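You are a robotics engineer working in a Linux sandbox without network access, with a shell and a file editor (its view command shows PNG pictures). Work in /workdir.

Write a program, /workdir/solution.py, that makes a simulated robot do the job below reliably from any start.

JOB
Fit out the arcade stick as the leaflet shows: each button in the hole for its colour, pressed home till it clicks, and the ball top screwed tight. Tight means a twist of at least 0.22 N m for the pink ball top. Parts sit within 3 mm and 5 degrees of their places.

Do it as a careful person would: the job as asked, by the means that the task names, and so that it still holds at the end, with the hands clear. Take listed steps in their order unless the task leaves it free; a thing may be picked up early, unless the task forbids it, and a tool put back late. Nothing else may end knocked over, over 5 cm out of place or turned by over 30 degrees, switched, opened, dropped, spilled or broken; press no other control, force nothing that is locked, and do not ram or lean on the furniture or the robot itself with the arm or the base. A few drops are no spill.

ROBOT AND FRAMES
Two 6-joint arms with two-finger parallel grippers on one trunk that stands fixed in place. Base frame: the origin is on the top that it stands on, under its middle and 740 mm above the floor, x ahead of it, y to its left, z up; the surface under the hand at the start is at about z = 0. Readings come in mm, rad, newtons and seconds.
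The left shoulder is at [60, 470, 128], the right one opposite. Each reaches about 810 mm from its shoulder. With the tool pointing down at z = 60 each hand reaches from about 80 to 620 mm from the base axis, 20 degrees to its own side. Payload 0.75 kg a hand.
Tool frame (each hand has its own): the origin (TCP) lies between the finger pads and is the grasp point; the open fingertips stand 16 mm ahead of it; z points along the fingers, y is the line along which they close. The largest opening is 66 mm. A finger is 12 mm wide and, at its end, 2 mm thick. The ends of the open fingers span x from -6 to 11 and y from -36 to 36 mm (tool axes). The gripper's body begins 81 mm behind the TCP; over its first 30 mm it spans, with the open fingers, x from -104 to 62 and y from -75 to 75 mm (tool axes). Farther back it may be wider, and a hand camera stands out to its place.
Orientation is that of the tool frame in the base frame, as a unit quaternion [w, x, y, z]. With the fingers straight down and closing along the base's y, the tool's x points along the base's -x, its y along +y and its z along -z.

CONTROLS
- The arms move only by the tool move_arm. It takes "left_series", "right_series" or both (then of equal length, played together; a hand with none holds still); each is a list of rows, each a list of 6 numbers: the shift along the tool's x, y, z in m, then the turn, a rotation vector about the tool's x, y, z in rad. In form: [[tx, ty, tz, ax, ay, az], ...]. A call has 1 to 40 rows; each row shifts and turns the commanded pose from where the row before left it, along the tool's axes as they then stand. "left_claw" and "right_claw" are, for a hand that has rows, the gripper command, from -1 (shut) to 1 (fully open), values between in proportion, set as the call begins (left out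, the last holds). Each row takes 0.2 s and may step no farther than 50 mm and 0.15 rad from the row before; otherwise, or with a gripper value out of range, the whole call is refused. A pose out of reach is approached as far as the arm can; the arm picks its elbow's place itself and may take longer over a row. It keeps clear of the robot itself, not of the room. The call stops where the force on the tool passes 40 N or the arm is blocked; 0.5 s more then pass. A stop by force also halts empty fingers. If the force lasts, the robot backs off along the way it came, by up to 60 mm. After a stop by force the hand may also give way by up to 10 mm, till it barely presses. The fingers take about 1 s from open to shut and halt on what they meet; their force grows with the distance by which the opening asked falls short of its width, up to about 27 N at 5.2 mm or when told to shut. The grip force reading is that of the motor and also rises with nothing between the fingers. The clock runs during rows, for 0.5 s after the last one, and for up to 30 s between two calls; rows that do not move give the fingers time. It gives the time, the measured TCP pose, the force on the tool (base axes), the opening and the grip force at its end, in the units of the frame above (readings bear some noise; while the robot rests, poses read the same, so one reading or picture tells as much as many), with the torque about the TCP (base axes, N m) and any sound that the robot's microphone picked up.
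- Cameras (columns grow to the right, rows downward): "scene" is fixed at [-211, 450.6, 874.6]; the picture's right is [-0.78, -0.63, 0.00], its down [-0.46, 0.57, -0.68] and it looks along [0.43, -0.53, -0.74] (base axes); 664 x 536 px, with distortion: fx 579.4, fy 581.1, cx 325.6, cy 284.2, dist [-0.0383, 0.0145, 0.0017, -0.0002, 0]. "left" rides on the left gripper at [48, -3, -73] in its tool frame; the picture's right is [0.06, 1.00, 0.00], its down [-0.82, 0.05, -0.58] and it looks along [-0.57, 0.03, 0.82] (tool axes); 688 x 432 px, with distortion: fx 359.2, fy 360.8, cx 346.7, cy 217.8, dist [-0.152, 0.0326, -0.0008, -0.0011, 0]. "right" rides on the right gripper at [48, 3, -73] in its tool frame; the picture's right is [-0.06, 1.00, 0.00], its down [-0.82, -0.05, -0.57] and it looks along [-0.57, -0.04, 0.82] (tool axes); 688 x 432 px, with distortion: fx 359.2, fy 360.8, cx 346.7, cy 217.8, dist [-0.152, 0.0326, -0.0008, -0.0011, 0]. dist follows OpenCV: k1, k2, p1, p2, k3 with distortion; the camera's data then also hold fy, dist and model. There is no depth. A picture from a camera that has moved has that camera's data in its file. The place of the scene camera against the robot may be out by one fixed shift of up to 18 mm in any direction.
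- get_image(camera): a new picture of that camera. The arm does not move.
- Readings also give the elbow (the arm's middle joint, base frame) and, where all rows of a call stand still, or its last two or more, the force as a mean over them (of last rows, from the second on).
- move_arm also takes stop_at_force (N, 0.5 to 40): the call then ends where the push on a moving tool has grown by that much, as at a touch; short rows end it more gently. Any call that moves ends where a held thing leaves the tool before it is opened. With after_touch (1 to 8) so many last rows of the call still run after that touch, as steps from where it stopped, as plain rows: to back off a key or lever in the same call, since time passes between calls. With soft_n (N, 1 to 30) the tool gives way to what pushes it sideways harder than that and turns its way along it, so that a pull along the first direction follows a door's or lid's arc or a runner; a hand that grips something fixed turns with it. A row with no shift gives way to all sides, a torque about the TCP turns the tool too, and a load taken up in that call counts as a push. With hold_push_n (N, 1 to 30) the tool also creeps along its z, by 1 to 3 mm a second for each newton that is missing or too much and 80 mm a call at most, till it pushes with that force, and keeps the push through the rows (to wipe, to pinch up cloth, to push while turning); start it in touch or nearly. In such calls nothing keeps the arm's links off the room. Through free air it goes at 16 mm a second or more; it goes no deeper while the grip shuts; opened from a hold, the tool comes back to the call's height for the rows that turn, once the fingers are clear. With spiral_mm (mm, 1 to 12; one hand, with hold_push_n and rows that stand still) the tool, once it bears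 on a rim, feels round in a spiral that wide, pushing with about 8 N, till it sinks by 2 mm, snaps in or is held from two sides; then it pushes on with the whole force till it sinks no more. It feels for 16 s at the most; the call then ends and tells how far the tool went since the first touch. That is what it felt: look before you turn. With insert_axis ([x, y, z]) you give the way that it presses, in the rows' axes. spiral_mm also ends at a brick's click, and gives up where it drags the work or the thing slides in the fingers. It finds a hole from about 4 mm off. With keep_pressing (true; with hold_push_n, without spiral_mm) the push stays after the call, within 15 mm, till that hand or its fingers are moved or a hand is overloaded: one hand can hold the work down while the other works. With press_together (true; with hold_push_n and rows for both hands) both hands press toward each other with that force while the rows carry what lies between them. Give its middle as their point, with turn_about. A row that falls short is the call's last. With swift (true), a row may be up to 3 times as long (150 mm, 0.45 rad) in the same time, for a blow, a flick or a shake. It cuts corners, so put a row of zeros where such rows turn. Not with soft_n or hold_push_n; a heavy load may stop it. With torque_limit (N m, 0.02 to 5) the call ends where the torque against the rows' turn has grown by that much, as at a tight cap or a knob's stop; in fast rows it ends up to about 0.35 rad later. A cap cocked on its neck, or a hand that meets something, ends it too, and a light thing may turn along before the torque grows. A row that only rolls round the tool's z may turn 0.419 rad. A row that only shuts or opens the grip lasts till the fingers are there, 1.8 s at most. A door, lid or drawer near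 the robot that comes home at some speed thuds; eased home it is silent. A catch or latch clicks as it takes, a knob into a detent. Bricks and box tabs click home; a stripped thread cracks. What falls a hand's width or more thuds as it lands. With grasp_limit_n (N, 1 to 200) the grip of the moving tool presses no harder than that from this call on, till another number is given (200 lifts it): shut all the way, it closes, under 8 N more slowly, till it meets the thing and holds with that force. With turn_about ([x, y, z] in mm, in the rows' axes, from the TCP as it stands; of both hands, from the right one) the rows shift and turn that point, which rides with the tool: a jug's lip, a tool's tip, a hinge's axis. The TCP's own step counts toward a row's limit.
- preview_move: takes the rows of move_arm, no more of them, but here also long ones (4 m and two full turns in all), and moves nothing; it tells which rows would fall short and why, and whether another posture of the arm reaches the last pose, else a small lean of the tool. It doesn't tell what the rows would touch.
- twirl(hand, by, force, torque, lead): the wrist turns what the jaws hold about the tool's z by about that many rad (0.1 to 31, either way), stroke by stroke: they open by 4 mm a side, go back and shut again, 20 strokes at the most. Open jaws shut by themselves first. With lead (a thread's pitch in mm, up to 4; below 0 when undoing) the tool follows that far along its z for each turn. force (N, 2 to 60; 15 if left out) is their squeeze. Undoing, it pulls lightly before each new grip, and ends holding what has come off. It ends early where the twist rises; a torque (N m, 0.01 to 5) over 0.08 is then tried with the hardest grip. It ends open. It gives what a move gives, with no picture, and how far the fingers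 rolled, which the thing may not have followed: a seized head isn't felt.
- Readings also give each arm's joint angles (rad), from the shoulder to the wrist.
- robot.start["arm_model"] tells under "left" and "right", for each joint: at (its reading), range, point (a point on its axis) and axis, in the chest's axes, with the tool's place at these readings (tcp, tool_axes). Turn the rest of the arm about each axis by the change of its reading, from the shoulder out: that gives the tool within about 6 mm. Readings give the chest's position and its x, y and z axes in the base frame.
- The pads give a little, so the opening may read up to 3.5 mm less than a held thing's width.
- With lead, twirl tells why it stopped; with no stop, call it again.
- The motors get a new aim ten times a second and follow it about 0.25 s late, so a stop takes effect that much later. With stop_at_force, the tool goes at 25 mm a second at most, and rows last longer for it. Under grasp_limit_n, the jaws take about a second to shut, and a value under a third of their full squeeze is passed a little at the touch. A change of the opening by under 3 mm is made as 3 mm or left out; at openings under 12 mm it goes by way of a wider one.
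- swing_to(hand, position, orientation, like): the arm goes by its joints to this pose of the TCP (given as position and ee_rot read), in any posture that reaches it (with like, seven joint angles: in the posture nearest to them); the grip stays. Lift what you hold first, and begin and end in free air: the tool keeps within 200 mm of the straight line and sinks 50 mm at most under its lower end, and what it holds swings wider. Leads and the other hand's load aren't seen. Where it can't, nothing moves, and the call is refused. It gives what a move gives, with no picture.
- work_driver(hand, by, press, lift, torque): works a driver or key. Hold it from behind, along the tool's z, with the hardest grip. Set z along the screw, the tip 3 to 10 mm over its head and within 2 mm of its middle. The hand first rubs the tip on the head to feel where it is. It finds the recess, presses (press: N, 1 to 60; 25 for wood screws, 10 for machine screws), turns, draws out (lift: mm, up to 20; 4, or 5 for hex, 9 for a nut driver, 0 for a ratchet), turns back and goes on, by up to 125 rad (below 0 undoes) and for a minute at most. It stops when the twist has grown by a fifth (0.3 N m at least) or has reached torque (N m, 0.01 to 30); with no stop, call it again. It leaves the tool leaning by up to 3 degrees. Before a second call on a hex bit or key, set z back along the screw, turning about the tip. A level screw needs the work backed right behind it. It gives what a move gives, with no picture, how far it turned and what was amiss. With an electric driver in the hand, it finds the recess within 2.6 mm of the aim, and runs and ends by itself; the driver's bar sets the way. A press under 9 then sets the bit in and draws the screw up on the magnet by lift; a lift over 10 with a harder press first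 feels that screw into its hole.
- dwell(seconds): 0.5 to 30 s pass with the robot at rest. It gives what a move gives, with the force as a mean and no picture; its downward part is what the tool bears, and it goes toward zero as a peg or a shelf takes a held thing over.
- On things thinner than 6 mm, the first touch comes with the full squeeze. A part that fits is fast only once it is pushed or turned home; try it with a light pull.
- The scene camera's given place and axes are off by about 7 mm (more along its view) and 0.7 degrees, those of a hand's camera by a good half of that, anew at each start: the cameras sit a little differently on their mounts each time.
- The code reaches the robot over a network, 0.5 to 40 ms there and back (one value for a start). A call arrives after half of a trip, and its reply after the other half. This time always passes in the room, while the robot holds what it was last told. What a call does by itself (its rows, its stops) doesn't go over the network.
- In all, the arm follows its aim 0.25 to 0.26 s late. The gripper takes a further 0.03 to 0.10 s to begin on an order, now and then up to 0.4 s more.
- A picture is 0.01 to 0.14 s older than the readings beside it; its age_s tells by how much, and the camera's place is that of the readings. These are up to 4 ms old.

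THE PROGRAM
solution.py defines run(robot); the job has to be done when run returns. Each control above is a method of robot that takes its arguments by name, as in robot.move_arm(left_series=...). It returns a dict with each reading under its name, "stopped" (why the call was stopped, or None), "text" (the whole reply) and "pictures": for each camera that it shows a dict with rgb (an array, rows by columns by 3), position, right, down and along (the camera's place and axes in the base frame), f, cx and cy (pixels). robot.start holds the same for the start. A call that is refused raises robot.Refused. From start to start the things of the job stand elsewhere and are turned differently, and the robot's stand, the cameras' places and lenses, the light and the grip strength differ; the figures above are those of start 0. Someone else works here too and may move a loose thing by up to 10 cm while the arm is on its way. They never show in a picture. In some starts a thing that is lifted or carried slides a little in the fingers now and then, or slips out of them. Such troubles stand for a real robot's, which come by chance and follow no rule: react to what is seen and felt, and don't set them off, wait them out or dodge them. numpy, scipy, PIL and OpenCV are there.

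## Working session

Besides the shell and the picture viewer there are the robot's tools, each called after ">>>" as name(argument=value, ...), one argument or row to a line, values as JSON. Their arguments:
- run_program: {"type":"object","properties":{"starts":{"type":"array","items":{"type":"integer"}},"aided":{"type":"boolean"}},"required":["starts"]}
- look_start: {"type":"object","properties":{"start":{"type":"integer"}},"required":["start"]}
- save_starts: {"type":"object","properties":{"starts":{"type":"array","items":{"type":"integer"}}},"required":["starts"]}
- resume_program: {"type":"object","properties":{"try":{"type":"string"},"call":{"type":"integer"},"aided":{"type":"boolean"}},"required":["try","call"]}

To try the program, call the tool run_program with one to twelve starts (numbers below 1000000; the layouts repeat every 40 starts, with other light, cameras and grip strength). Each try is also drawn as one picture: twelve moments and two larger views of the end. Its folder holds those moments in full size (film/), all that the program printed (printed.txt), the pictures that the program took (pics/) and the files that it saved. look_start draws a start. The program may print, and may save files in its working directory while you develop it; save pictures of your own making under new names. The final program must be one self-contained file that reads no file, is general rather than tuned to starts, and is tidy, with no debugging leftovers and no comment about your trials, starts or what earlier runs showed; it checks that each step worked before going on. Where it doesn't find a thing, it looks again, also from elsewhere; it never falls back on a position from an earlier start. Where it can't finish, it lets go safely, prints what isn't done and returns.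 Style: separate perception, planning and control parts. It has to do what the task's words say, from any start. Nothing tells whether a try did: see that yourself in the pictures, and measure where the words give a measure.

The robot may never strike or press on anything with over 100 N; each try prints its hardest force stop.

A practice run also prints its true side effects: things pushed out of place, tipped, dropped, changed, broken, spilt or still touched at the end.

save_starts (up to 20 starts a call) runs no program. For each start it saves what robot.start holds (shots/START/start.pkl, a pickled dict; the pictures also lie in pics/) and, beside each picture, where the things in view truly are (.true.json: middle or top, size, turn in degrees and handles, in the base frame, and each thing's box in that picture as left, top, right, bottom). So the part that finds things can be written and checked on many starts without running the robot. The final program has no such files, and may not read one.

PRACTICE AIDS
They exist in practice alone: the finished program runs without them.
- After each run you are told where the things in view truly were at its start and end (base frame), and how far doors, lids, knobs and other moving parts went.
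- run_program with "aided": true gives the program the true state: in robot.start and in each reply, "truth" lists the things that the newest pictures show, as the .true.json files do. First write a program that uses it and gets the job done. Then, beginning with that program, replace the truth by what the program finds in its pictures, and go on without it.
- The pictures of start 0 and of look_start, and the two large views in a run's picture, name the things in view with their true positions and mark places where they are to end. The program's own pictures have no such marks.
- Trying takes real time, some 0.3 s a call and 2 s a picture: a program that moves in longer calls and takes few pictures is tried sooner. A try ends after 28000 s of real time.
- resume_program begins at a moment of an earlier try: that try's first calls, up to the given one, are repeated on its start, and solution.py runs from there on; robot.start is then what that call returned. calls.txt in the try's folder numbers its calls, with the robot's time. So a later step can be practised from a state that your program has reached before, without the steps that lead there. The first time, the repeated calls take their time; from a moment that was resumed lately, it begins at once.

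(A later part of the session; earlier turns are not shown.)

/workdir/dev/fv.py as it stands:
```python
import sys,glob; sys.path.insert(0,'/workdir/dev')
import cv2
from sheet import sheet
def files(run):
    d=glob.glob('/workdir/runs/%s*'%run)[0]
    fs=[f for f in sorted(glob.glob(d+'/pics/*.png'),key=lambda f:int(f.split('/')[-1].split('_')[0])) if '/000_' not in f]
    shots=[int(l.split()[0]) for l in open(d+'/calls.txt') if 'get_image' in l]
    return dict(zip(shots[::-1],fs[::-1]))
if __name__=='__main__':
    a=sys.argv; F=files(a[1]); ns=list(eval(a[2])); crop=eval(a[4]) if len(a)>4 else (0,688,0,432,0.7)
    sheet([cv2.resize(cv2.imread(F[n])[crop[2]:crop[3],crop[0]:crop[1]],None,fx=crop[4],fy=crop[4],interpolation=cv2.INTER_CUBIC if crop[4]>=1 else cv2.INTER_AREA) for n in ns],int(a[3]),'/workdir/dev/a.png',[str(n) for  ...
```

```bash
cd /workdir && awk '{printf "%s:%s:%s ", $1,$2,substr($4,1,4)}' runs/050_start272/calls.txt | fold -w 200; echo; cat runs/050_start272/printed.txt; ls runs/050_start272/film
```

```text
1:7.1:move 2:7.1:get_ 3:11.5:move 4:11.5:get_ 5:16.8:move 6:16.9:get_ 7:22.3:move 8:22.4:get_ 9:25.8:move 10:25.8:get_ 11:30.0:move 12:30.0:get_ 13:37.1:move 14:37.2:get_ 15:43.5:move 16:43.5:get_ 17:
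48.8:move 18:48.8:get_ 19:55.0:move 20:55.0:get_ 21:58.6:move 22:58.7:get_ 23:63.4:move 24:63.4:get_ 25:69.6:move 26:69.6:get_ 27:73.0:move 28:74.0:move 29:76.2:move 30:80.9:move 31:81.0:get_ 32:83.5:
move 33:84.7:move 34:85.6:move 35:87.2:move 36:93.4:move 37:97.3:move 38:97.3:get_ 39:100.9:move 40:102.9:move 41:104.0:move 42:108.0:move 43:108.0:get_ 44:110.4:move 45:112.4:move 46:114.3:move 47:11
4.3:get_ 48:118.5:move 49:118.5:get_ 50:120.0:move 51:121.0:move 52:122.5:move 53:122.6:get_ 54:124.5:move 55:126.1:move 56:127.4:move 57:129.0:move 58:135.0:move 59:135.0:get_ 60:139.0:move 61:140.9:
move 62:141.9:move 63:147.1:move 64:147.1:get_ 65:149.6:move 66:151.5:move 67:153.5:move 68:153.5:get_ 69:157.8:move 70:157.8:get_ 71:159.2:move 72:160.2:move 73:161.7:move 74:161.8:get_ 75:163.4:move
 76:164.9:move 77:166.3:move 78:167.7:move 79:172.7:move 80:172.8:get_ 81:184.3:move 82:189.1:move 83:189.1:get_ 84:194.9:move 85:200.8:move 86:200.9:get_ 87:204.5:move 88:205.7:move 89:211.2:move 90:
211.2:get_ 91:213.7:move 92:215.7:move 93:217.6:move 94:219.6:move 95:219.6:get_ 96:224.0:move 97:224.0:get_ 98:225.7:move 99:226.7:move 100:228.3:move 101:228.3:get_ 102:230.1:move 103:231.5:move 104
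:232.9:move 105:234.3:move 106:239.9:move 107:239.9:get_ 108:244.2:move 109:246.2:move 110:247.3:move 111:252.4:move 112:252.4:get_ 113:254.8:move 114:256.8:move 115:258.8:move 116:258.8:get_ 117:263.
0:move 118:263.0:get_ 119:264.4:move 120:265.3:move 121:266.9:move 122:266.9:get_ 123:268.6:move 124:270.2:move 125:271.6:move 126:272.9:move 127:278.6:move 128:278.6:get_ 129:281.8:move 130:282.7:mov
e 131:286.8:move 132:286.8:get_ 133:289.4:move 134:291.3:move 135:293.3:move 136:295.2:move 137:295.2:get_ 138:299.4:move 139:299.5:get_ 140:301.2:move 141:302.1:move 142:303.7:move 143:303.8:get_ 144
:305.7:move 145:307.3:move 146:308.7:move 147:310.1:move 148:316.3:move 149:316.3:get_ 150:319.5:move 151:320.6:move 152:325.4:move 153:325.4:get_ 154:328.0:move 155:330.0:move 156:331.9:move 157:332.
0:get_ 158:336.2:move 159:336.2:get_ 160:338.0:move 161:338.9:move 162:340.5:move 163:340.5:get_ 164:342.4:move 165:344.0:move 166:345.3:move 167:346.7:move 168:353.3:move 169:353.3:get_ 170:356.4:mov
e 171:357.3:move 172:362.6:move 173:362.6:get_ 174:364.9:move 175:366.9:move 176:368.9:move 177:370.8:move 178:370.9:get_ 179:375.1:move 180:375.1:get_ 181:376.9:move 182:377.8:move 183:379.4:move 184
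:379.5:get_ 185:381.6:move 186:383.2:move 187:384.6:move 188:386.0:move 189:392.6:move 190:392.6:get_ 191:396.6:move 192:397.7:move 193:403.6:move 194:403.6:get_ 195:406.1:move 196:408.1:move 197:410.
1:move 198:412.2:move 199:412.3:get_ 200:416.4:move 201:416.4:get_ 202:418.3:move 203:419.2:move 204:420.8:move 205:420.9:get_ 206:422.9:move 207:424.5:move 208:425.9:move 209:427.3:move 210:433.2:mov
e 211:433.2:get_ 212:436.5:move 213:437.6:move 214:442.2:move 215:442.2:get_ 216:444.5:move 217:446.4:move 218:448.4:move 219:450.4:move 220:450.4:get_ 221:454.6:move 222:454.7:get_ 223:456.3:move 224
:457.2:move 225:458.8:move 226:458.9:get_ 227:460.9:move 228:462.6:move 229:463.9:move 230:465.3:move 231:471.7:move 232:471.7:get_ 233:475.6:move 234:476.5:move 235:481.3:move 236:481.4:get_ 237:483.
8:move 238:485.8:move 239:487.8:move 240:487.8:get_ 241:492.3:move 242:492.3:get_ 243:494.1:move 244:495.1:move 245:496.7:move 246:496.7:get_ 247:498.6:move 248:500.2:move 249:501.5:move 250:502.9:mov
e 251:508.7:move 252:508.8:get_ 253:512.2:move 254:513.7:move 255:518.1:move 256:518.1:get_ 257:520.6:move 258:522.6:move 259:524.5:move 260:524.6:get_ 261:528.9:move 262:529.0:get_ 263:530.5:move 264
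:531.5:move 265:533.1:move 266:533.1:get_ 267:534.9:move 268:536.5:move 269:538.3:move 270:540.3:move 271:540.3:get_ 272:542.2:move 273:544.4:move 274:546.1:move 275:547.8:move 276:547.8:get_ 277:549.
7:move 278:551.9:move 279:553.2:move 280:554.6:move 281:556.0:move 282:556.0:get_ 283:562.4:move 284:562.5:get_ 285:565.7:move 286:566.8:move 287:570.9:move 288:575.2:move 289:575.3:get_ 290:576.9:mov
e 291:578.9:move 292:580.9:move 293:582.8:move 294:582.9:get_ 295:585.5:move 296:585.5:get_ 297:590.8:move 298:590.8:get_ 299:593.5:move 300:594.4:move 301:596.0:move 302:596.0:get_ 303:603.1:move 304
:603.1:get_ 305:606.3:move 306:608.3:move 307:609.4:move 308:614.5:move 309:614.5:get_ 310:616.2:move 311:618.2:move 312:620.1:move 313:620.2:get_ 314:621.8:move 315:623.7:move 316:625.7:move 317:625.
7:get_ 318:631.2:move 319:631.3:get_ 320:632.9:move 321:634.8:move 322:634.8:get_ 323:640.4:move 324:640.4:get_ 325:643.4:move 326:644.4:move 327:645.8:move 328:645.8:get_ 329:652.9:move 330:652.9:get
_ 331:656.0:move 332:657.9:move 333:659.1:move 334:664.2:move 335:664.3:get_ 336:666.9:move 337:668.1:move 338:669.1:move 339:670.7:move 340:676.5:move 341:681.3:move 342:681.3:get_ 343:684.9:move 344
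:686.9:move 345:688.0:move 346:691.1:move 347:691.2:get_ 348:693.0:move 349:695.0:move 350:697.0:move 351:697.0:get_ 352:701.4:move 353:701.4:get_ 354:702.9:move 355:704.5:move 356:704.6:get_ 357:707.
7:move 358:707.7:get_ 359:709.9:move 360:712.0:move 361:712.8:move 362:713.7:move 363:716.8:move 364:717.8:move 365:719.7:move 366:720.5:move 367:723.6:move 368:723.6:get_ 369:726.0:move 370:726.7:mov
e 371:727.7:move 372:731.6:move 373:732.5:move 374:733.3:move 375:736.4:move 376:736.4:get_ 377:739.0:move 378:739.9:move 379:740.8:move 380:744.3:move 381:745.3:move 382:746.0:move 383:749.4:move 384
:749.4:get_ 385:752.2:move 386:753.0:move 387:754.1:move 388:757.2:move 389:758.2:move 390:758.9:move 391:762.1:move 392:762.1:get_ 393:764.6:move 394:765.3:move 395:766.3:move 396:769.4:move 397:770.
3:move 398:771.1:move 399:774.4:move 400:774.4:get_ 401:775.7:move 402:776.7:move 403:784.0:move 404:785.0:move 405:785.7:move 406:788.8:move 407:788.9:get_ 408:790.2:move 409:791.7:move 410:799.2:mov
e 411:800.1:move 412:800.9:move 413:804.0:move 414:804.0:get_ 415:805.3:move 416:806.2:move 417:810.0:move 418:810.9:move 419:811.6:move 420:813.0:move 421:813.0:get_ 422:814.2:move 423:815.3:move 424
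:816.1:move 425:816.8:move 426:817.5:move 427:818.3:move 428:819.0:move 429:819.7:move 430:820.6:move 431:821.4:move 432:822.5:move 433:824.1:move 434:824.8:move 435:832.0:move 436:832.8:move 
Trouble: the small white button is not where it was
Trouble: the right arm was stopped: stopped in row 4 (right hand): the force on the tool passed its limit at 44 N (the readings are from after the stop); the commanded pose is now the measured one
Trouble: the right arm was stopped: stopped in row 4 (right hand): the force on the tool passed its limit at 40 N (the readings are from after the stop); the commanded pose is now the measured one
Done: all buttons have clicked home and the ball top is tight.
00_0s.png
01_30s.png
02_70s.png
03_101s.png
04_147s.png
05_195s.png
06_273s.png
07_344s.png
08_476s.png
09_593s.png
10_770s.png
11_833s.png
```

```bash
cd /workdir && python3 dev/fv.py 050_start272 "[256,260,262,266,271,276,282,400,421]" 3 "(0,688,0,432,0.62)" && cat dev/src/i_job.py
```

```text
# =====================================================================================
# The job
# =====================================================================================

HOVER = 2.5  # a part is lined up this far above its seat
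TIGHT = 0.22  # N m
AMPLY_TIGHT = 1.3 * TIGHT
WRIST_FRICTION = 0.05  # N m of a twist reading may be lost in the wrist


class Job:
    """The steps of the job, each with its checks."""

    def __init__(self, robot):
        chest = np.array(robot.start["chest position"])
        self.robot = robot
        self.bench = Bench({hand: Chain(robot.start["arm_model"][hand], np.round(chest)) for hand in HANDS})
        self.planner = Planner(self.bench)
        self.arms = {hand: Arm(robot, hand, self.bench.calibration) for hand in HANDS}
        self.blocked = []  # tool axes at which the part that is wanted could not be seen or gripped
        self.missed = []  # places at which it seemed to be, but was not found from close by
        self.last_seen = TABLE_MIDDLE  # where the search for a missing part begins

    # ---- getting about

    def park(self, arm):
        place = np.array([280, 430 * np.sign(arm.chain.shoulder[1]), 230])
        if norm(arm.tool[:3, 3] - place) > 30:
            self._go(arm, pose(pointing_down(0), place), None)

    def _go(self, arm, target, opening):
        here, held = arm.tool, self.bench.held[arm.hand]
        overhang = max(18.0, held.middle[2] + held.kind.shape.height / 2) if held else 18.0
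        height = self.planner.cruising_height() + overhang
        ways = [self.planner.within_reach(arm.hand, shifted(T, (height - T[2, 3]) * UP))
                for T in (here, target) if T[2, 3] < height - 5]
        if norm((here[:3, 3] - target[:3, 3])[:2]) < 20 and here[2, 3] < target[2, 3] + 10:
            ways = []
        arm.move(*ways, target, opening=opening)

    def travel(self, arm, target, opening=None):
        """Go to a pose over the things in the way, once the other arm is clear."""
        for other in self.arms.values():
            if other is not arm and norm((other.tool[:3, 3] - target[:3, 3])[:2]) < 330:
                self.park(other)
        self._go(arm, target, opening)

    # ---- looking

    def get_bearings(self):
        """Find the case, learn each arm's errors from several views of it, and look over the parts."""
        calibration = self.bench.calibration
        for arm in self.arms.values():
            calibration.meet_camera(arm.hand, Picture(self.robot.start["pictures"][arm.hand]), FULL_OPENING)
        for arm in sorted(self.arms.values(), key=lambda arm: abs(arm.tool[1, 3])):
            self.look_for_case(arm)
            for turn, height, lean in ((0.9, 170, -0.15), (-0.9, 150, 0.0)):
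                view = self.look_from_above(arm, self.bench.case[:3, 3], turn, height, lean)
                calibration.see_fingers(arm.hand, view.picture, view.gap)
                if not self.bench.see_case(view):
                    self.look_for_case(arm)
                note("cal", calibration.last) #DEV
            for x in (330, 190):
                self.survey(arm, overview([x, 0.75 * arm.chain.shoulder[1]]))

    def look_from_above(self, arm, point, turn=0.0, height=220.0, lean=0.0):
        yaw = arm.chain.outward(point) + turn
        T = pose(pointing_down(yaw, lean), [*(point - 0.2 * height * bearing(yaw))[:2], height])
        opening = None if self.bench.held[arm.hand] else FULL_OPENING
        self.travel(arm, self.planner.within_reach(arm.hand, T, 0.93), opening)
        return arm.view()

    def look_for_case(self, arm):
        last = self.bench.case[:3, 3]
        for shift, turn in (((0, 0), 0.0), ((0, -120), 0.4), ((0, 120), -0.4), ((-100, 0), 0.0), ((100, 0), 0.8)):
            if self.bench.find_case(self.look_from_above(arm, last + [*shift, 0], turn)):
                note("case", self.bench.calibration.x[:3], self.bench.calibration.score, self.bench.calibration.last) #DEV
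                return
        raise Trouble("the case is not to be seen")

    def survey(self, arm, viewpoint):
        self.travel(arm, viewpoint, FULL_OPENING)
        view = arm.view()
        self.bench.see_parts(view)
        note("survey", arm.hand, viewpoint[:3, 3], self.bench.seen) #DEV
        return view

    def find(self, kind):
        """The loose parts of a kind. Unless one is known at a place where it was not missed, the table is searched."""
        viewpoints, views, self.missed = self.planner.viewpoints(self.last_seen), [], self.missed[-3:]
        while not self.bench.parts_of(kind, self.missed) and viewpoints:
            hand, viewpoint = viewpoints.pop(0)
            views.append(self.survey(self.arms[hand], viewpoint))
        parts = (self.bench.parts_of(kind, self.missed) or self.bench.see_toppled(views, kind, self.missed, 0.6)
                 or self.bench.parts_of(kind) or self.bench.see_toppled(views, kind, []))
        if not parts:
            raise Missing("no %s is to be seen" % kind.name)
        return parts

    def look_about(self, arm, kind):
        """Look round the hand for a part that has got lost there."""
        self.last_seen = arm.tool[:3, 3]
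        views = [self.look_from_above(arm, self.last_seen, turn, 190) for turn in (0.7, -0.7)]
        for view in views:
            self.bench.see_parts(view)
        self.bench.see_toppled(views, kind, [])

    def look_at_case(self, arm, view=None):
        view = view or arm.view()
        if not self.bench.see_case(view):
            self.blocked.append(arm.tool[:3, :3])
            self.look_for_case(arm)
            raise CaseMoved("the case is not where it was")
        return view

    def look_at_work(self, arm, slide=2.0):
        """Measure the held part and the case in one picture. Returns the part's pose in the case's frame."""
        view = arm.view()
        if not self.bench.see_held(view, slide):
            self.bench.held[arm.hand].sure = False
            raise Trouble("the part does not show in the fingers")
        self.look_at_case(arm, view)
        return inverse(self.bench.case) @ arm.tool @ self.bench.held[arm.hand].pose

    # ---- picking up and setting down

    def hover_over(self, arm, part, lean):
        """Bring the open fingers over a part and measure it from there. Returns it and the tool's axes."""
        shape, opening = part.kind.shape, opening_for(part.kind.shape)
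        for _ in range(3):
            self.last_seen = part.foot
            axes = self.planner.picking_axes(arm.hand, part, lean, self.blocked)
            if axes is None:
                self.missed.append(part.foot)
                raise Trouble("there is no way to grip the %s" % part.kind.name)
            self.travel(arm, shifted(grasp_pose(shape, part.foot, axes), (shape.height / 2 + 16) * UP), opening)
            view = self.look_at_case(arm) if self.bench.on_panel(part.foot) else arm.view()
            self.bench.forget(part.foot)
            seen = [p for p in self.bench.see_parts(view, radius=130) if p.kind is part.kind]
            if not seen and part.trusted and self.bench.see_again(view, part):
                seen = [part]
                self.bench.loose.append(part)
            if not seen:
                self.bench.see_toppled([view], part.kind, self.missed)
                self.blocked.append(axes)
                self.missed.append(part.foot)
                break
            part = min(seen, key=lambda p: norm(p.foot - self.last_seen))
            note("hover", part, "moved", part.foot - self.last_seen) #DEV
            if shape is BALL and self.bench.shows_hole(view, part):
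                part.sure = False
                raise Trouble("the ball top has rolled over")
            if norm((part.foot - self.last_seen)[:2]) < 8:
                return part, axes
        raise Trouble("the %s is not where it was" % part.kind.name)

    def pick(self, arm, part, grasp):
        """Bring the open fingers, which are over a part, to a grasp and grip it."""
        axes, width = grasp[:3, :3], part.width(grasp[:3, 1])
        touches = carry(grasp, FINGERTIP)[2] < self.bench.ground(part) + 5 and abs(part.bottom - PEG_HEIGHT) > 6
        if touches:
            arm.approach(shifted(grasp, 7 * UP))
        arm.move(grasp, step=10, free=not touches)
        note("down", carry(inverse(grasp), arm.tool[:3, 3])) #DEV
        if not touches and 1.5 < norm(arm.tool[:3, 3] - grasp[:3, 3]) < 6:
            arm.approach(grasp)
            note("again", carry(inverse(grasp), arm.tool[:3, 3])) #DEV
        if arm.tool[2, 3] - grasp[2, 3] > (5 if touches else 3) or norm(arm.tool[:3, 3] - grasp[:3, 3]) > 6:
            self.blocked.append(axes)
            raise Trouble("the fingers did not get down beside the %s" % part.kind.name)
        arm.grip(0)
        self.bench.forget(part.middle)
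        note("gripped", arm.gap) #DEV
        if not (-5.5 if part.stands else -8) < arm.gap - width < 1:
            arm.grip(width + 16)
            if not part.stands:
                self.missed.append(part.middle)
            raise Trouble("the fingers missed the %s" % part.kind.name)
        self.blocked, self.missed = [], []
        held = self.bench.held[arm.hand] = replace(part, pose=inverse(arm.tool) @ part.pose)
        held.pose[1, 3] -= held.middle[1]

    def draw_off(self, arm, shape, by):
        """Open the fingers a little wider than a part and draw them up off it."""
        arm.grip(max(arm.gap, 2 * shape.radius) + by)
        self.bench.held[arm.hand] = None
        arm.move(self.planner.within_reach(arm.hand, shifted(arm.tool, (shape.height / 2 + 10) * UP)), step=12)

    def carry_to(self, arm, seat):
        """Bring the held part high over a point of the case. Returns the tool's axes for working there."""
        held = self.bench.held[arm.hand]
        for attempts_left in (2, 1, 0):
            foot = carry(self.bench.case, seat)
            axes = self.planner.placing_axes(arm.hand, held, foot)
            if axes is None:
                raise Trouble("the place for the %s is out of reach" % held.kind.name)
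            height = max(self.planner.cruising_height(), foot[2] + 15)
            self.travel(arm, self.planner.within_reach(arm.hand, placing_pose(held, [*foot[:2], height], axes)))
            try:
                self.look_at_work(arm)
                note("carried", "in hand", held.foot, np.degrees(held.pose[:2, 2]), "q %.2f" % held.quality, "gap", arm.gap) #DEV
                return axes
            except CaseMoved:
                if not attempts_left:
                    raise

    def release(self, arm, target):
        """Lower the held part to a tool pose at which it meets the panel, and let go."""
        held, target = self.bench.held[arm.hand], above_ground(target, PANEL_HEIGHT)
        upright = angle_between(target[:3, :3] @ held.pose[:3, 2], UP) < STEADY_TILT
        arm.move(shifted(target, 7 * UP), step=12)
        arm.move(shifted(target, -1.5 * upright * UP), step=4, free=False)
        part = replace(held, pose=arm.tool @ held.pose, quality=1.0, trusted=True)
        note("set down", part, part.bottom, arm.tool[:3, 3] - target[:3, 3]) #DEV
        if part.stands or part.kind is DUST_WASHER:
            part = replace(part.turned(UP), sure=True)
        elif norm((part.middle - carry(self.bench.case, NEST))[:2]) > 5:
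            part.sure = False
        part.pose[2, 3] += PANEL_HEIGHT - part.bottom
        self.bench.loose.append(part)
        self.last_seen = part.middle
        self.draw_off(arm, held.kind.shape, 14)

    def set_down(self, arm, spot):
        """Stand the held part on a spot of the panel."""
        seat = carry(inverse(self.bench.case), spot)
        axes = self.carry_to(arm, seat)
        self.release(arm, placing_pose(self.bench.held[arm.hand], carry(self.bench.case, seat), axes))

    def lay_down(self, arm):
        """Put the held part anywhere on the panel, as nearly upright as the tool can lean."""
        held = self.bench.held[arm.hand]
        place = self.planner.resting_place(arm.hand, held)
        if place is None:
            raise Trouble("there is no place to put the %s down" % held.kind.name)
        (spot, axes, _), seat = place, carry(inverse(self.bench.case), place[0])
        self.travel(arm, shifted(resting_pose(held, spot, axes), (self.planner.cruising_height() - PANEL_HEIGHT) * UP))
        view = arm.view()
        self.bench.see_held(view)
        self.look_at_case(arm, view)
        note("to lay down", held.foot, held.pose[:3, 2], "q %.2f" % held.quality, "tool z", axes[:, 2], "q", arm.q, self.bench.calibration.last) #DEV
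        self.release(arm, resting_pose(held, carry(self.bench.case, seat), axes))

    # ---- standing fallen parts up

    def examine(self, arm, part):
        """Look at a part from three sides to learn how it lies. It counts as missed till it has shown there."""
        height = self.planner.cruising_height() + 20
        self.bench.forget(part.middle)
        self.missed.append(part.middle)
        views = [self.look_from_above(arm, part.middle, turn, height) for turn in (-2.0, 0.0, 2.0)]
        if self.bench.on_panel(part.middle):
            self.look_at_case(arm, views[-1])
        seen = (self.bench.see_how_ball_lies if part.kind is BALL_TOP else self.bench.see_how_it_lies)(views, part)
        note("examined", seen) #DEV
        truth(self, part.kind.name.split()[-2]) #DEV
        if seen is None:
            raise Trouble("the %s is not where it was" % part.kind.name)
        self.bench.forget(part.middle)
        self.bench.loose.append(seen)
        self.missed = [place for place in self.missed if norm((place - seen.middle)[:2]) > 15]
        return seen

    def stand_up(self, part):
        """Grip a fallen part with the tool leaning one way, and put it down with the tool leaning the other way."""
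        arm = self.arms[self.planner.nearest_hand(part.middle)]
        if not part.sure:
            part = self.examine(arm, part)
        if part.stands:
            return
        axes = self.planner.righting_axes(arm.hand, part, self.blocked)
        if axes is None:
            self.missed.append(part.middle)
            raise Trouble("there is no way to grip the %s" % part.kind.name)
        self.last_seen, over = part.middle, backed_off(fallen_grasp(part, self.bench.ground(part), axes))
        self.travel(arm, over, part.width(axes[:, 1]) + 16)
        if not self.bench.see_again(self.look_at_case(arm) if self.bench.on_panel(part.middle) else arm.view(), part):
            part.sure = False
            raise Trouble("the %s is not where it was" % part.kind.name)
        if part.kind is SHAFT_SLEEVE and part.pose[:3, 2] @ axes[:, 2] > 0:
            part = part.turned(-part.pose[:3, 2])
        note("over fallen", part, "moved", part.middle - self.last_seen, "tool z", axes[:, 2], "q", arm.q, arm.tool[:3, 3] - over[:3, 3]) #DEV
        self.pick(arm, part, fallen_grasp(part, self.bench.ground(part), axes))
        self.lay_down(arm)

    # ---- fitting

    def line_up(self, arm, seat, axes, tolerance=0.9):
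        """Bring the held part upright to just over a point of the case."""
        held = self.bench.held[arm.hand]
        for attempt in range(6):
            target = placing_pose(held, carry(self.bench.case, seat + HOVER * UP), axes)
            if self.height_over(arm, seat) > HOVER + 7:
                arm.move(shifted(target, 8 * UP), step=12)
                arm.approach(shifted(target, 3 * UP))
            arm.approach(target)
            if norm((arm.tool[:3, 3] - target[:3, 3])[:2]) > tolerance + 0.1 * attempt:
                note("  missed by", arm.tool[:3, 3] - target[:3, 3]) #DEV
                arm.approach(target)
            T = self.look_at_work(arm, 0.7)
            error, tilt = T[:3, 3] - seat - HOVER * UP, angle_between(T[:3, 2], UP)
            note("line up", error, "tilt %.1f" % np.degrees(tilt), "in hand", held.foot, np.degrees(held.pose[:2, 2]), "q %.2f" % held.quality, self.bench.calibration.last) #DEV
            if norm(error[:2]) < tolerance + 0.1 * (attempt + 1) and abs(error[2]) < HOVER and tilt < 0.035:
                return
        if norm(error[:2]) > tolerance + 1.5 or tilt > 0.07:
            raise Trouble("the %s does not line up" % held.kind.name)

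    def height_over(self, arm, seat):
        """How far the foot of the held part is above a point of the case."""
        return carry(arm.tool, self.bench.held[arm.hand].foot)[2] - PANEL_HEIGHT - seat[2]

    def lower(self, arm, seat, depth):
        """Lower the held part to a depth under a point of the case, with its gripped end right over that point."""
        held = self.bench.held[arm.hand]
        aside = carry(self.bench.case, seat) - carry(arm.tool @ held.pose, held.kind.shape.grip[0] * UP)
        arm.move(shifted(arm.tool, [*aside[:2], -self.height_over(arm, seat) - depth]), step=4, free=False)

    def sink(self, arm, seat, depth):
        """Twist the held part down to a depth under a point of the case. Returns where it got, from that point."""
        held = self.bench.held[arm.hand]
        arm.twist_down(carry(arm.tool, held.foot), *sinking(held.kind, max(0.0, self.height_over(arm, seat)), depth))
        T = self.look_at_work(arm, 0.2)
        note("sunk", T[:3, 3] - seat, "tilt %.1f" % np.degrees(angle_between(T[:3, 2], UP)), "in hand", held.foot, np.degrees(held.pose[:2, 2]), "q %.2f" % held.quality, self.bench.calibration.last, arm.force) #DEV
        tip = angle_between(T[:3, 2], UP) * (held.kind is DUST_WASHER)  # one side of its hole stays up if it catches
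        if tip > STEADY_TILT:
            raise Trouble("the dust washer has tipped in the fingers")
        return T[:3, 3] - seat + tip * SLEEVE.radius * UP

    def enter(self, arm, start, seat, axes):
        """Line the held part up over a point and sink it past its seat. If it catches, aim against the miss."""
        aside = np.zeros(3)
        for _ in range(4):
            self.line_up(arm, start + aside, axes)
            miss = self.sink(arm, seat, 5.0)
            if -3 < miss[2] < -1.2 and norm(miss[:2]) < 1.2:
                miss = self.sink(arm, seat, 4.0)
            if miss[2] < -3:
                return
            self.lower(arm, start, -5)
            aside[:2] = np.clip(0.5 * (aside - miss)[:2], -1.2, 1.2)
        self.bench.held[arm.hand].sure = False
        raise Trouble("the %s does not go in" % self.bench.held[arm.hand].kind.name)

    def put_button(self, arm, hole):
        kind, seat = self.bench.held[arm.hand].kind, HOLE_PLACES[hole]
        self.enter(arm, seat, seat, self.carry_to(arm, seat))
        self.lower(arm, seat, 9.0)
        self.bench.put(kind, hole)
        self.draw_off(arm, kind.shape, 8)

    def put_on_shaft(self, arm):
        kind, top = self.bench.held[arm.hand].kind, entry_of(None)
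        axes = self.carry_to(arm, top)
        if kind is SHAFT_SLEEVE:
            self.enter(arm, top, SHAFT + BARE_SHAFT.rim * UP, axes)
            self.lower(arm, SHAFT, 0.0)
        elif kind is DUST_WASHER:
            self.line_up(arm, top, axes, 2.0)
            self.enter(arm, SLEEVE_TOP, SLEEVE_TOP, axes)
            self.lower(arm, SHAFT, -5.0)
        else:
            self.enter(arm, top, top, axes)
        self.bench.put(kind, None)
        self.draw_off(arm, kind.shape, 12)

    # ---- fastening

    def hand_over(self, shape, seat, shunned):
        """An arm whose open hand stands over a point of the case. If there is none, one is brought there."""
        foot = carry(self.bench.case, seat)
        for arm in self.arms.values():
            if not shunned and arm.gap > 2 * shape.radius and norm((carry(arm.tool, FINGERTIP) - foot)[:2]) < 25:
                return arm
        hand = self.planner.nearest_hand(foot)
        lean = min(self.planner.lean_needed(hand, shape, foot), LEANS[-1])
        axes = self.planner.tool_axes(hand, shape, foot, lean, opening_for(shape), None, shunned)
        if axes is None:
            raise Trouble("the place is out of reach")
        over = shifted(grasp_pose(shape, foot, axes), 45 * UP)
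        self.travel(self.arms[hand], self.planner.within_reach(hand, over), opening_for(shape))
        return self.arms[hand]

    def height_in_seat(self, arm, kind, hole):
        """How far above its seat a part is that a hand stands over. None if it does not show there."""
        seat = seat_of(kind, hole)
        T = self.bench.see_fitted(self.look_at_case(arm), kind, seat)
        note("fitted", kind.name, self.bench.last, None if T is None else (T[:3, 3] - seat, round(np.degrees(angle_between(T[:3, 2], UP)), 1))) #DEV
        return None if T is None else T[2, 3] - seat[2]

    def inspect(self, kind, hole, highest=np.inf):
        """Look at a part that was put in its place. Returns the arm over it and its height above its seat."""
        shunned = []
        for _ in range(3):
            arm = self.hand_over(kind.shape, seat_of(kind, hole), shunned)
            height = self.height_in_seat(arm, kind, hole)
            if height is not None and height < highest:
                return arm, height
            shunned.append(arm.tool[:3, :3])
        truth(self, kind.name.split()[-2]) #DEV
        self.bench.take_back(kind, hole)
        self.look_about(arm, kind)
        raise Trouble("the %s is not in its place" % kind.name)

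    def press(self, kind, hole):
        """Press a button that sits in its hole with the shut fingertips till it clicks."""
        arm, height = self.inspect(kind, hole)
        top = carry(self.bench.case, seat_of(kind, hole) + kind.shape.height * UP)
        axes = arm.tool[:3, :3]
        home, clicks = pose(axes, top - axes @ FINGERTIP), arm.clicks
        arm.grip(0)
        arm.move(shifted(home, (height + 4) * UP), step=5, free=False)
        note("over button", arm.tool[:3, 3] - home[:3, 3]) #DEV
        for beyond in (12, 12, 17, 22) if height > 4 else (12, 17, 22):
            arm.shove(shifted(home, np.clip(arm.tool[2, 3] - home[2, 3] - 6, 0, 20) * UP), beyond)
            note("press", beyond, arm.tool[:3, 3] - home[:3, 3], arm.force, arm.clicks - clicks) #DEV
            if arm.clicks > clicks or arm.force[2] > 30:
                break
        arm.move(shifted(home, (height + 16) * UP), step=10)
        if arm.clicks == clicks:
            arm.grip(opening_for(kind.shape))
            if self.inspect(kind, hole)[1] > 1:
                raise Trouble("the %s does not click" % kind.name)

    def centre_on_ball(self, arm, height):
        """Bring the open fingers round the ball top, whose foot is at a height over its seat."""
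        foot = carry(self.bench.case, seat_of(BALL_TOP, None) + height * UP)
        target = self.planner.turning_pose(arm.hand, foot, arm.tool[:3, :3])
        if arm.tool[2, 3] - target[2, 3] > 10:
            arm.move(shifted(target, 5 * UP), step=8, free=False)
        for _ in range(3):
            if norm(arm.tool[:3, 3] - target[:3, 3]) < 2:
                break
            arm.approach(target)
        arm.relax(target)
        note("centred", arm.tool[:3, 3] - target[:3, 3], "lean %.1f" % np.degrees(angle_between(target[:3, 2], -UP))) #DEV

    def tighten(self, arm):
        """Turn the gripped ball top on in small steps. Returns the greatest twist that it has surely taken."""
        start, twists = arm.tool[:3, 3], [0.0]
        for _ in range(14):
            arm.roll_to(arm.roll + 0.04)
            twists.append(arm.twist - WRIST_FRICTION)
            if min(twists[-2:]) > AMPLY_TIGHT or norm(arm.tool[:3, 3] - start) > 3:
                break
        note("tighten", np.array(twists) + WRIST_FRICTION, arm.tool[:3, 3] - start, arm.gap, arm.reply[arm.hand + "_grasp_force"]) #DEV
        return np.minimum(twists[1:], twists[:-1]).max()

    def screw_tight(self):
        """Run the ball top down its thread stroke by stroke, and tighten it, with a new grip if the fingers slip."""
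        arm, height = self.inspect(BALL_TOP, None)
        first, last = self.planner.roll_range(shifted(arm.tool, (PANEL_HEIGHT + 47 - arm.tool[2, 3]) * UP), arm.roll)
        resists, twists = False, [0.0]
        for _ in range(20):
            arm.roll_to(first)
            height = self.height_in_seat(arm, BALL_TOP, None) or height
            self.centre_on_ball(arm, height)
            arm.grip(0)
            if arm.gap < 2 * BALL.radius - 4:
                self.draw_off(arm, BALL, 24)
                raise Trouble("the fingers missed the ball top")
            if resists:
                twists.append(self.tighten(arm))
                resists = twists[-1] > 0.1
            else:
                resists = arm.roll_to(last, 0.41 if height > 2 else 0.15, torque_limit=0.12)
                note("stroke to %.2f" % arm.roll, arm.gap, arm.twist) #DEV
            if twists[-1] > AMPLY_TIGHT or sum(twist > TIGHT for twist in twists) == 3:
                break
            arm.grip(2 * BALL.radius + 12)
            self.centre_on_ball(arm, height)
        self.draw_off(arm, BALL, 16)
        if max(twists) <= TIGHT:
            raise Trouble("the ball top does not come tight")
        if height > 2.5:
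            raise Trouble("the ball top binds before it is down")

    def fasten(self, kind, hole):
        if hole is not None:
            self.press(kind, hole)
        elif kind is BALL_TOP:
            self.screw_tight()
        else:
            self.inspect(kind, None, 3.0)

    # ---- the job

    def advance(self, kind, hole):
        """Stand a part of a kind up, or take one to its place, or else to where the other hand can."""
        parts = self.find(kind)
        fallen = [part for part in parts if not part.stands]
        if fallen:
            return self.stand_up(fallen[0])
        route = self.planner.route(parts, hole)
        if route is None:
            raise Trouble("the %s is out of reach" % kind.name)
        note("ROUTE", kind.name, hole, route.hand, np.degrees(route.lean), route.spot) #DEV
        arm = self.arms[route.hand]
        try:
            part, axes = self.hover_over(arm, route.part, route.lean)
            self.pick(arm, part, grasp_pose(kind.shape, part.foot, axes))
        except Stopped:
            self.bench.forget(self.last_seen)
            self.look_for_case(arm)
            raise
        if route.spot is not None:
            self.set_down(arm, route.spot)
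        elif hole is not None:
            self.put_button(arm, hole)
        else:
            self.put_on_shaft(arm)

    def empty_hands(self, hole):
        """After trouble: note what has slipped out, and set down what is still held."""
        for arm in self.arms.values():
            held = self.bench.held[arm.hand]
            if held and arm.gap < held.kind.shape.radius:
                self.bench.held[arm.hand] = None
                note("SLIPPED at", arm.tool[:3, 3]) #DEV
                truth(self, held.kind.name.split()[-2]) #DEV
                if norm((carry(arm.tool, held.foot) - carry(self.bench.case, entry_of(hole)))[:2]) < 20:
                    self.bench.put(held.kind, hole)
                else:
                    self.look_about(arm, held.kind)
            elif held:
                self.lay_down(arm)

    def fit(self, kind, hole):
        """One step of the leaflet."""
        self.empty_hands(hole)
        for _ in range(8):
            if self.bench.holds(kind, hole):
                return self.fasten(kind, hole)
            self.advance(kind, hole)
        raise Trouble("the %s does not get to its place" % kind.name)

    def withdraw(self):
        """Set down what is still held and take the hands clear."""
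        self.empty_hands(None)
        for arm in sorted(self.arms.values(), key=lambda arm: abs(arm.tool[1, 3])):
            arm.grip(max(arm.gap, 20.0))
            self.park(arm)

    def persist(self, tries, step, *arguments):
        """Do a step, and again after trouble. Returns None, or the trouble that stayed in its way."""
        trouble = None
        for _ in range(tries):
            try:
                step(*arguments)
                return None
            except Missing as missing:
                return missing
            except (Trouble, ValueError, self.robot.Refused) as new_trouble:
                trouble = new_trouble
                print("Trouble:", trouble)
                if isinstance(trouble, ValueError): traceback.print_exc(file=sys.stdout) #DEV
        return trouble


def run(robot):
    job = Job(robot)
    job = start_job(robot) #DEV
    steps = list(LEAFLET)
    trouble = job.persist(3, job.get_bearings)
    while steps and not trouble:
        trouble = job.persist(12, job.fit, *steps[0])
        if not trouble:
            steps.pop(0)
    if trouble:
        print("Not done, as %s: %s." % (trouble, ", ".join(kind.name for kind, _ in steps)))
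    if job.persist(3, job.withdraw):
        print("Not done: the hands could not be taken clear.")
    elif not trouble:
        print("Done: all buttons have clicked home and the ball top is tight.")
```

View /workdir/dev/a.png

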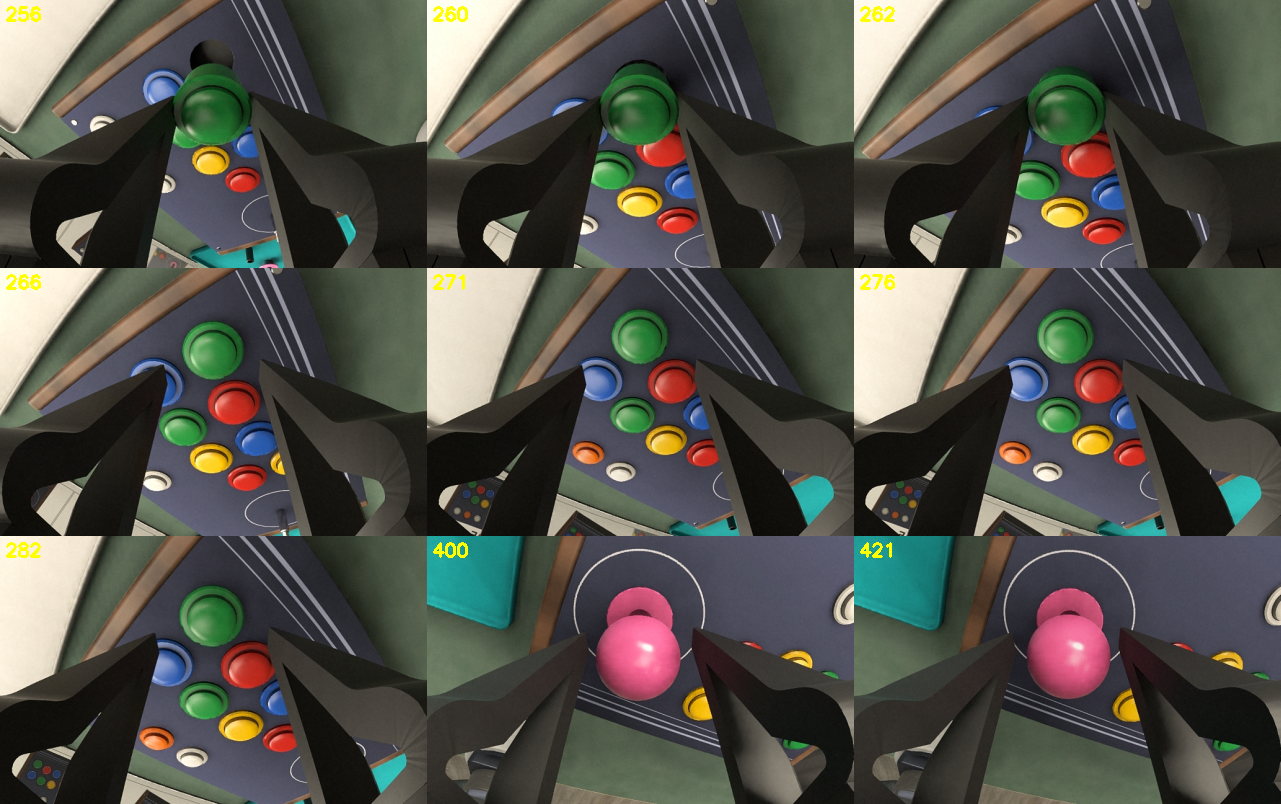

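```bash
cd /workdir && cat dev/src/h_arm.py
```

```text
# =====================================================================================
# Control
# =====================================================================================

COMPLIANCE = np.array([1.0, 1.0, 1.0, 4.0, 4.0, 4.0])  # of the joints, against one another


class Trouble(Exception):
    """A step did not work as planned."""


class Stopped(Trouble):
    """An arm met something."""


class CaseMoved(Trouble):
    """The case was found somewhere else."""


class Missing(Trouble):
    """A part is nowhere to be found."""


class Friction:
    """A Kalman filter for the lead that each joint's command needs: a bias, plus or minus a dead band.

    The robot does not tell its commanded pose, so the error in the tally that is kept of it is learned too.
    """

    TALLY, BIAS, SAG, BAND = slice(0, 6), slice(6, 12), slice(12, 14), slice(14, 20)
    SPREAD = np.r_[np.zeros(6), 0.002, 0.006, 0.005, 0.002, 0.004, 0.002, 0.004, 0.004, [0.3] * 6]

    def __init__(self, chain):
        self.chain = chain
        self.x = np.r_[np.zeros(14), 0.8, 0.95, 0.9, 0.6, 0.6, 0.7]
        self.covariance = np.diag(self.SPREAD ** 2)

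    def _model(self, q, direction):
        """The usual bias of each joint, and how the lead follows from x."""
        reach = norm((self.chain.wrist(self.chain.forward(q)) - self.chain.shoulder)[:2])
        H = np.zeros((6, len(self.x)))
        H[:, self.BIAS] = np.eye(6)
        H[1:3, self.SAG] = np.eye(2) * (reach - 450) / 200
        H[:, self.BAND] = np.diag(direction * np.array([3.5, 0.046 * reach, 7.2, 3.0, 6.0, 4.5]) / 1000)
        return np.array([0, -0.026 * reach - 2, -2.7, 0, 0, 0]) / 1000, H

    @staticmethod
    def _at(place):
        """Takes a shift and a turn about the base's origin to a shift and a turn about a place."""
        return np.block([[np.eye(3), np.cross(np.eye(3), place).T], [np.zeros((3, 3)), np.eye(3)]])

    def lead(self, q, direction):
        usual, H = self._model(q, direction)
        return usual + H @ self.x

    def doubt_tally(self, place, shift, turn):
        back = np.linalg.inv(self._at(place))
        self.covariance[self.TALLY, :] = self.covariance[:, self.TALLY] = 0
        self.covariance[self.TALLY, self.TALLY] = back @ np.diag([shift] * 3 + [turn] * 3) ** 2 @ back.T

    def learn(self, q, direction, lead, travel):
        """Take in the lead with which the joints that have a direction came to rest in free air.

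        Returns the correction to the commanded pose, as a pose in the base frame.
        """
        self.covariance[self.BIAS, self.BIAS] += np.eye(6) * (0.0004 + 0.0015 * min(travel, 1.0)) ** 2
        surprise, H, used = lead - self.lead(q, direction), self._model(q, direction)[1], direction != 0
        H[:, self.TALLY] = -np.linalg.solve(self.chain.jacobian(q), self._at(self.chain.forward(q)[:3, 3]))
        H, surprise, noise = H[used], surprise[used], 0.0028 ** 2 * np.eye(used.sum())
        oddness = surprise @ np.linalg.solve(H @ self.covariance @ H.T + noise, surprise) / 40
        if oddness > 1.5: note("SURPRISE", surprise, oddness) #DEV
        noise *= max(1.0, oddness)
        gain = self.covariance @ H.T @ np.linalg.inv(H @ self.covariance @ H.T + noise)
        self.x += gain @ surprise
        self.covariance -= gain @ H @ self.covariance
        self.x[self.BAND] = np.clip(self.x[self.BAND], 0.2, 2.0)
        correction, self.x[self.TALLY] = small_pose(self.x[self.TALLY]), 0
        return correction


class Arm:
    """Moves one arm to true poses, making up for the dead band that friction gives each joint."""

    def __init__(self, robot, hand, calibration):
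        self.robot, self.hand, self.calibration = robot, hand, calibration
        self.chain = calibration.chains[hand]
        self.friction = Friction(self.chain)
        self.reply, self.clicks = robot.start, 0
        self.q, self.mount_errors = self._joints(), []
        self._given_mount(Picture(robot.start["pictures"][hand]))
        self.lose_track()

    # ---- readings

    @property
    def _read_pose(self):
        w, x, y, z = self.reply[self.hand + "_ee_rot"]
        return pose(Rotation.from_quat([x, y, z, w]).as_matrix(), self.reply[self.hand + "_position"])

    def _joints(self):
        return self.chain.solve(self._read_pose, np.array(self.reply[self.hand + "_joint angles"])[self.chain.used])

    def _given_mount(self, picture):
        """Where the pictures' data put the camera on the tool. With it they tell the tool's pose with less noise."""
        self.mount_errors.append(six(inverse(self._read_pose @ MOUNT[self.hand]) @ picture.read_pose))
        return MOUNT[self.hand] @ small_pose(np.median(self.mount_errors[-15:], axis=0))

    def _arrive(self, q):
        self.calibration.moved(self.hand, 250 * norm(q - self.q))
        self.q = q

    def take(self, reply):
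        self.reply = reply
        self.clicks += len(re.findall(r"snap|click", " ".join(re.findall(r"heard:.*", reply["text"]))))
        self._arrive(self._joints())
        return reply

    def lose_track(self):
        """After a call in which the robot moved the command by itself."""
        self.command = self.chain.forward(self.q)
        self.friction.doubt_tally(self.command[:3, 3], 6.0, 0.015)

    @property
    def tool(self):
        return self.calibration.tool(self.hand, self.q)

    @property
    def gap(self):
        return self.reply[self.hand + "_finger_gap"]

    @property
    def force(self):
        return np.array(self.reply[self.hand + "_contact_force"])

    @property
    def twist(self):
        """The torque with which the hand turns something clockwise from above."""
        return self.reply[self.hand + "_ft_torque"][2]

    def view(self):
        reply = self.robot.get_image(camera=self.hand)
        picture = Picture(reply["pictures"][self.hand], self.calibration.tint[self.hand])
        self._arrive(self.chain.solve(picture.read_pose @ inverse(self._given_mount(picture)), self.q))
        return View(self.hand, self.q, self.gap, picture)

    # ---- motion

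    def _path(self, start, target, step):
        """Motor angles along a straight line to the target pose, easing off towards its end."""
        here = self.calibration.tool(self.hand, start)
        end = self.calibration.motors_for(self.hand, target, self.chain.posture(target))
        turn = max(norm(rotvec(here[:3, :3].T @ target[:3, :3])), np.abs(end - start).max() / 1.5)
        length = max(norm(target[:3, 3] - here[:3, 3]), turn * 320, 0.1)
        left = [0.0]
        while left[-1] < length:
            left.append(left[-1] + min(step, 1.5 + 0.8 * left[-1]))
        path = []
        for share in 1 - np.array(left[-2::-1]) / left[-1]:
            q = start + share * (end - start)
            place = here[:3, 3] + share * (target[:3, 3] - here[:3, 3])
            axes = self.calibration.tool(self.hand, q)[:3, :3]
            path.append(self.calibration.motors_for(self.hand, pose(axes, place), q))
        return path

    def _commands(self, path):
        """Joint commands that drag the joints along the path, the way each joint goes last, and from where."""
        commands, direction, last, turned_at = [], np.zeros(6), self.q.copy(), self.q.copy()
        resting = self.chain.solve(self.command, self.q) - self.q
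        resting = np.clip(resting, self.friction.lead(self.q, -0.7), self.friction.lead(self.q, 0.7))
        for q in path:
            moving = (np.abs(q - last) > 0.0015) | ((q - last) * direction > 0)
            turned_at = np.where(moving & (np.sign(q - last) != direction), last, turned_at)
            direction = np.where(moving, np.sign(q - last), direction)
            last = np.where(moving, q, last)
            commands.append(last + np.where(direction == 0, resting, self.friction.lead(q, direction)))
        return commands, direction, turned_at

    def _rows(self, goal):
        """Rows that take the command to a goal. They are rounded as the robot rounds them."""
        rows = []
        while True:
            step = six(inverse(self.command) @ goal)
            parts = max(1, np.ceil(norm(step[:3]) / 48), np.ceil(norm(step[3:]) / 0.145))
            row = np.round(step / parts / [1000, 1000, 1000, 1, 1, 1], 4)
            self.command = self.command @ small_pose(row * [1000, 1000, 1000, 1, 1, 1])
            rows.append(row.tolist())
            if parts == 1:
                return rows

    def _send(self, rows, opening):
        claw = {}
        if opening is not None:
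            claw[self.hand + "_claw"] = float(np.clip(2 * opening / FULL_OPENING - 1, -1, 1))
        for first in range(0, len(rows), 40):
            reply = self.take(self.robot.move_arm(**{self.hand + "_series": rows[first:first + 40]}, **claw))
            if reply["stopped"]:
                self.lose_track()
                raise Stopped("the %s arm was stopped: %s" % (self.hand, reply["stopped"]))
            if "out of reach" in reply["text"]:
                self.lose_track()
                raise Trouble("the %s arm cannot get there" % self.hand)

    def _play(self, commands, opening=None):
        allowed = np.clip(commands, *(self.chain.limits + [0.1, -0.1]).T)
        self._send([row for q in allowed for row in self._rows(self.chain.forward(q))], opening)

    def move(self, *targets, step=35.0, opening=None, free=True):
        """Straight moves from pose to pose, through free air or else into a touch."""
        path = [self.q]
        for target in targets:
            path += self._path(path[-1], target, step)
        commands, direction, turned_at = self._commands(path[1:])
        self._play(commands, opening)
        if norm(self.tool[:3, 3] - targets[-1][:3, 3]) > 30:
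            self.lose_track()
            raise Trouble("the %s arm did not arrive" % self.hand)
        if free:
            self._learn(direction * ((self.q - turned_at) * direction > 0.002), commands[-1], norm(self.q - path[0]))

    def _learn(self, direction, command, travel):
        self.command = self.friction.learn(self.q, direction, command - self.q, travel) @ self.command

    def approach(self, target):
        """Back off and come down slowly, each joint always from the same side: so the error repeats and is learned."""
        goal = self.calibration.motors_for(self.hand, target, self.q)
        descent = goal - self.calibration.motors_for(self.hand, shifted(target, 8 * UP), goal)
        sideways = self.chain.jacobian(goal)[:3]
        usual = np.array([1, 1, 1, -np.sign(sideways[:, 0] @ sideways[:, 3]), 1, 1])
        way = np.where(np.abs(descent) > 0.002, np.sign(descent), usual)
        run_up, lead = way * np.maximum(np.abs(descent), 0.012), self.friction.lead(goal, way)
        self._play([goal - run_up + self.friction.lead(goal, -way)] * 2
                   + list(np.linspace(goal - run_up, goal, 6)[1:] + lead))
        self._learn(way, goal + lead, 0.2)

    def twist_down(self, centre, drops, twists, search):
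        """Sink by these steps while twisting about an upright line, so that friction cannot jam a fit.

        Each step comes with a radius in which the waist and the wrist feel about.
        """
        start, path = self.tool, [self.q]
        for drop, twist in zip(np.cumsum([*drops, 0, 0]), twists):
            T = pose(rot(twist * UP), centre - drop * UP) @ shifted(start, -centre)
            path.append(self.calibration.motors_for(self.hand, T, path[-1]))
        path, levers = np.array(path[1:]), np.linalg.norm(self.chain.jacobian(self.q)[:3], axis=0)
        for joint, pace in ((0, 0.9), (4, 1.25)):
            path[:-2, joint] += search * np.sin(pace * np.arange(len(drops))) / levers[joint]
        self._play(self._commands(path)[0])

    def relax(self, target):
        """Aim at a pose close by from the middle of each dead band, so that no joint creeps away from it."""
        goal = self.calibration.motors_for(self.hand, target, self.q)
        self._play([goal + self.friction.lead(goal, np.zeros(6))])

    @property
    def roll(self):
        return self.q[5] * self.chain.sense

    def roll_to(self, roll, pace=0.41, **limits):
        """Turn the wrist alone, clockwise from above as roll grows. Returns why it was stopped, or None."""
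        count = int(abs(roll - self.roll) / pace) + 1
        step = round((roll - self.roll) / count, 4)
        self.command = self.command @ pose(rot(count * step * UP))
        reply = self.take(self.robot.move_arm(**{self.hand + "_series": [[0, 0, 0, 0, 0, step]] * count}, **limits))
        if reply["stopped"]:
            self.lose_track()
        return reply["stopped"]

    def shove(self, target, beyond):
        """Aim lower than a pose at which the tool bears on something, so that it presses there."""
        goal = self.calibration.motors_for(self.hand, target, self.q)
        down = (self.calibration.motors_for(self.hand, shifted(target, -UP), goal) - goal)
        lever = -self.chain.jacobian(goal)[2]
        give = lever * COMPLIANCE / (lever ** 2 @ COMPLIANCE)
        end = goal + beyond * give + self.friction.lead(goal, np.sign(down) * (np.abs(down) > 3e-4))
        self._play(np.linspace(self.chain.solve(self.command, self.q), end, 5)[1:])

    def grip(self, opening):
        self._send([[0] * 6], opening)
```

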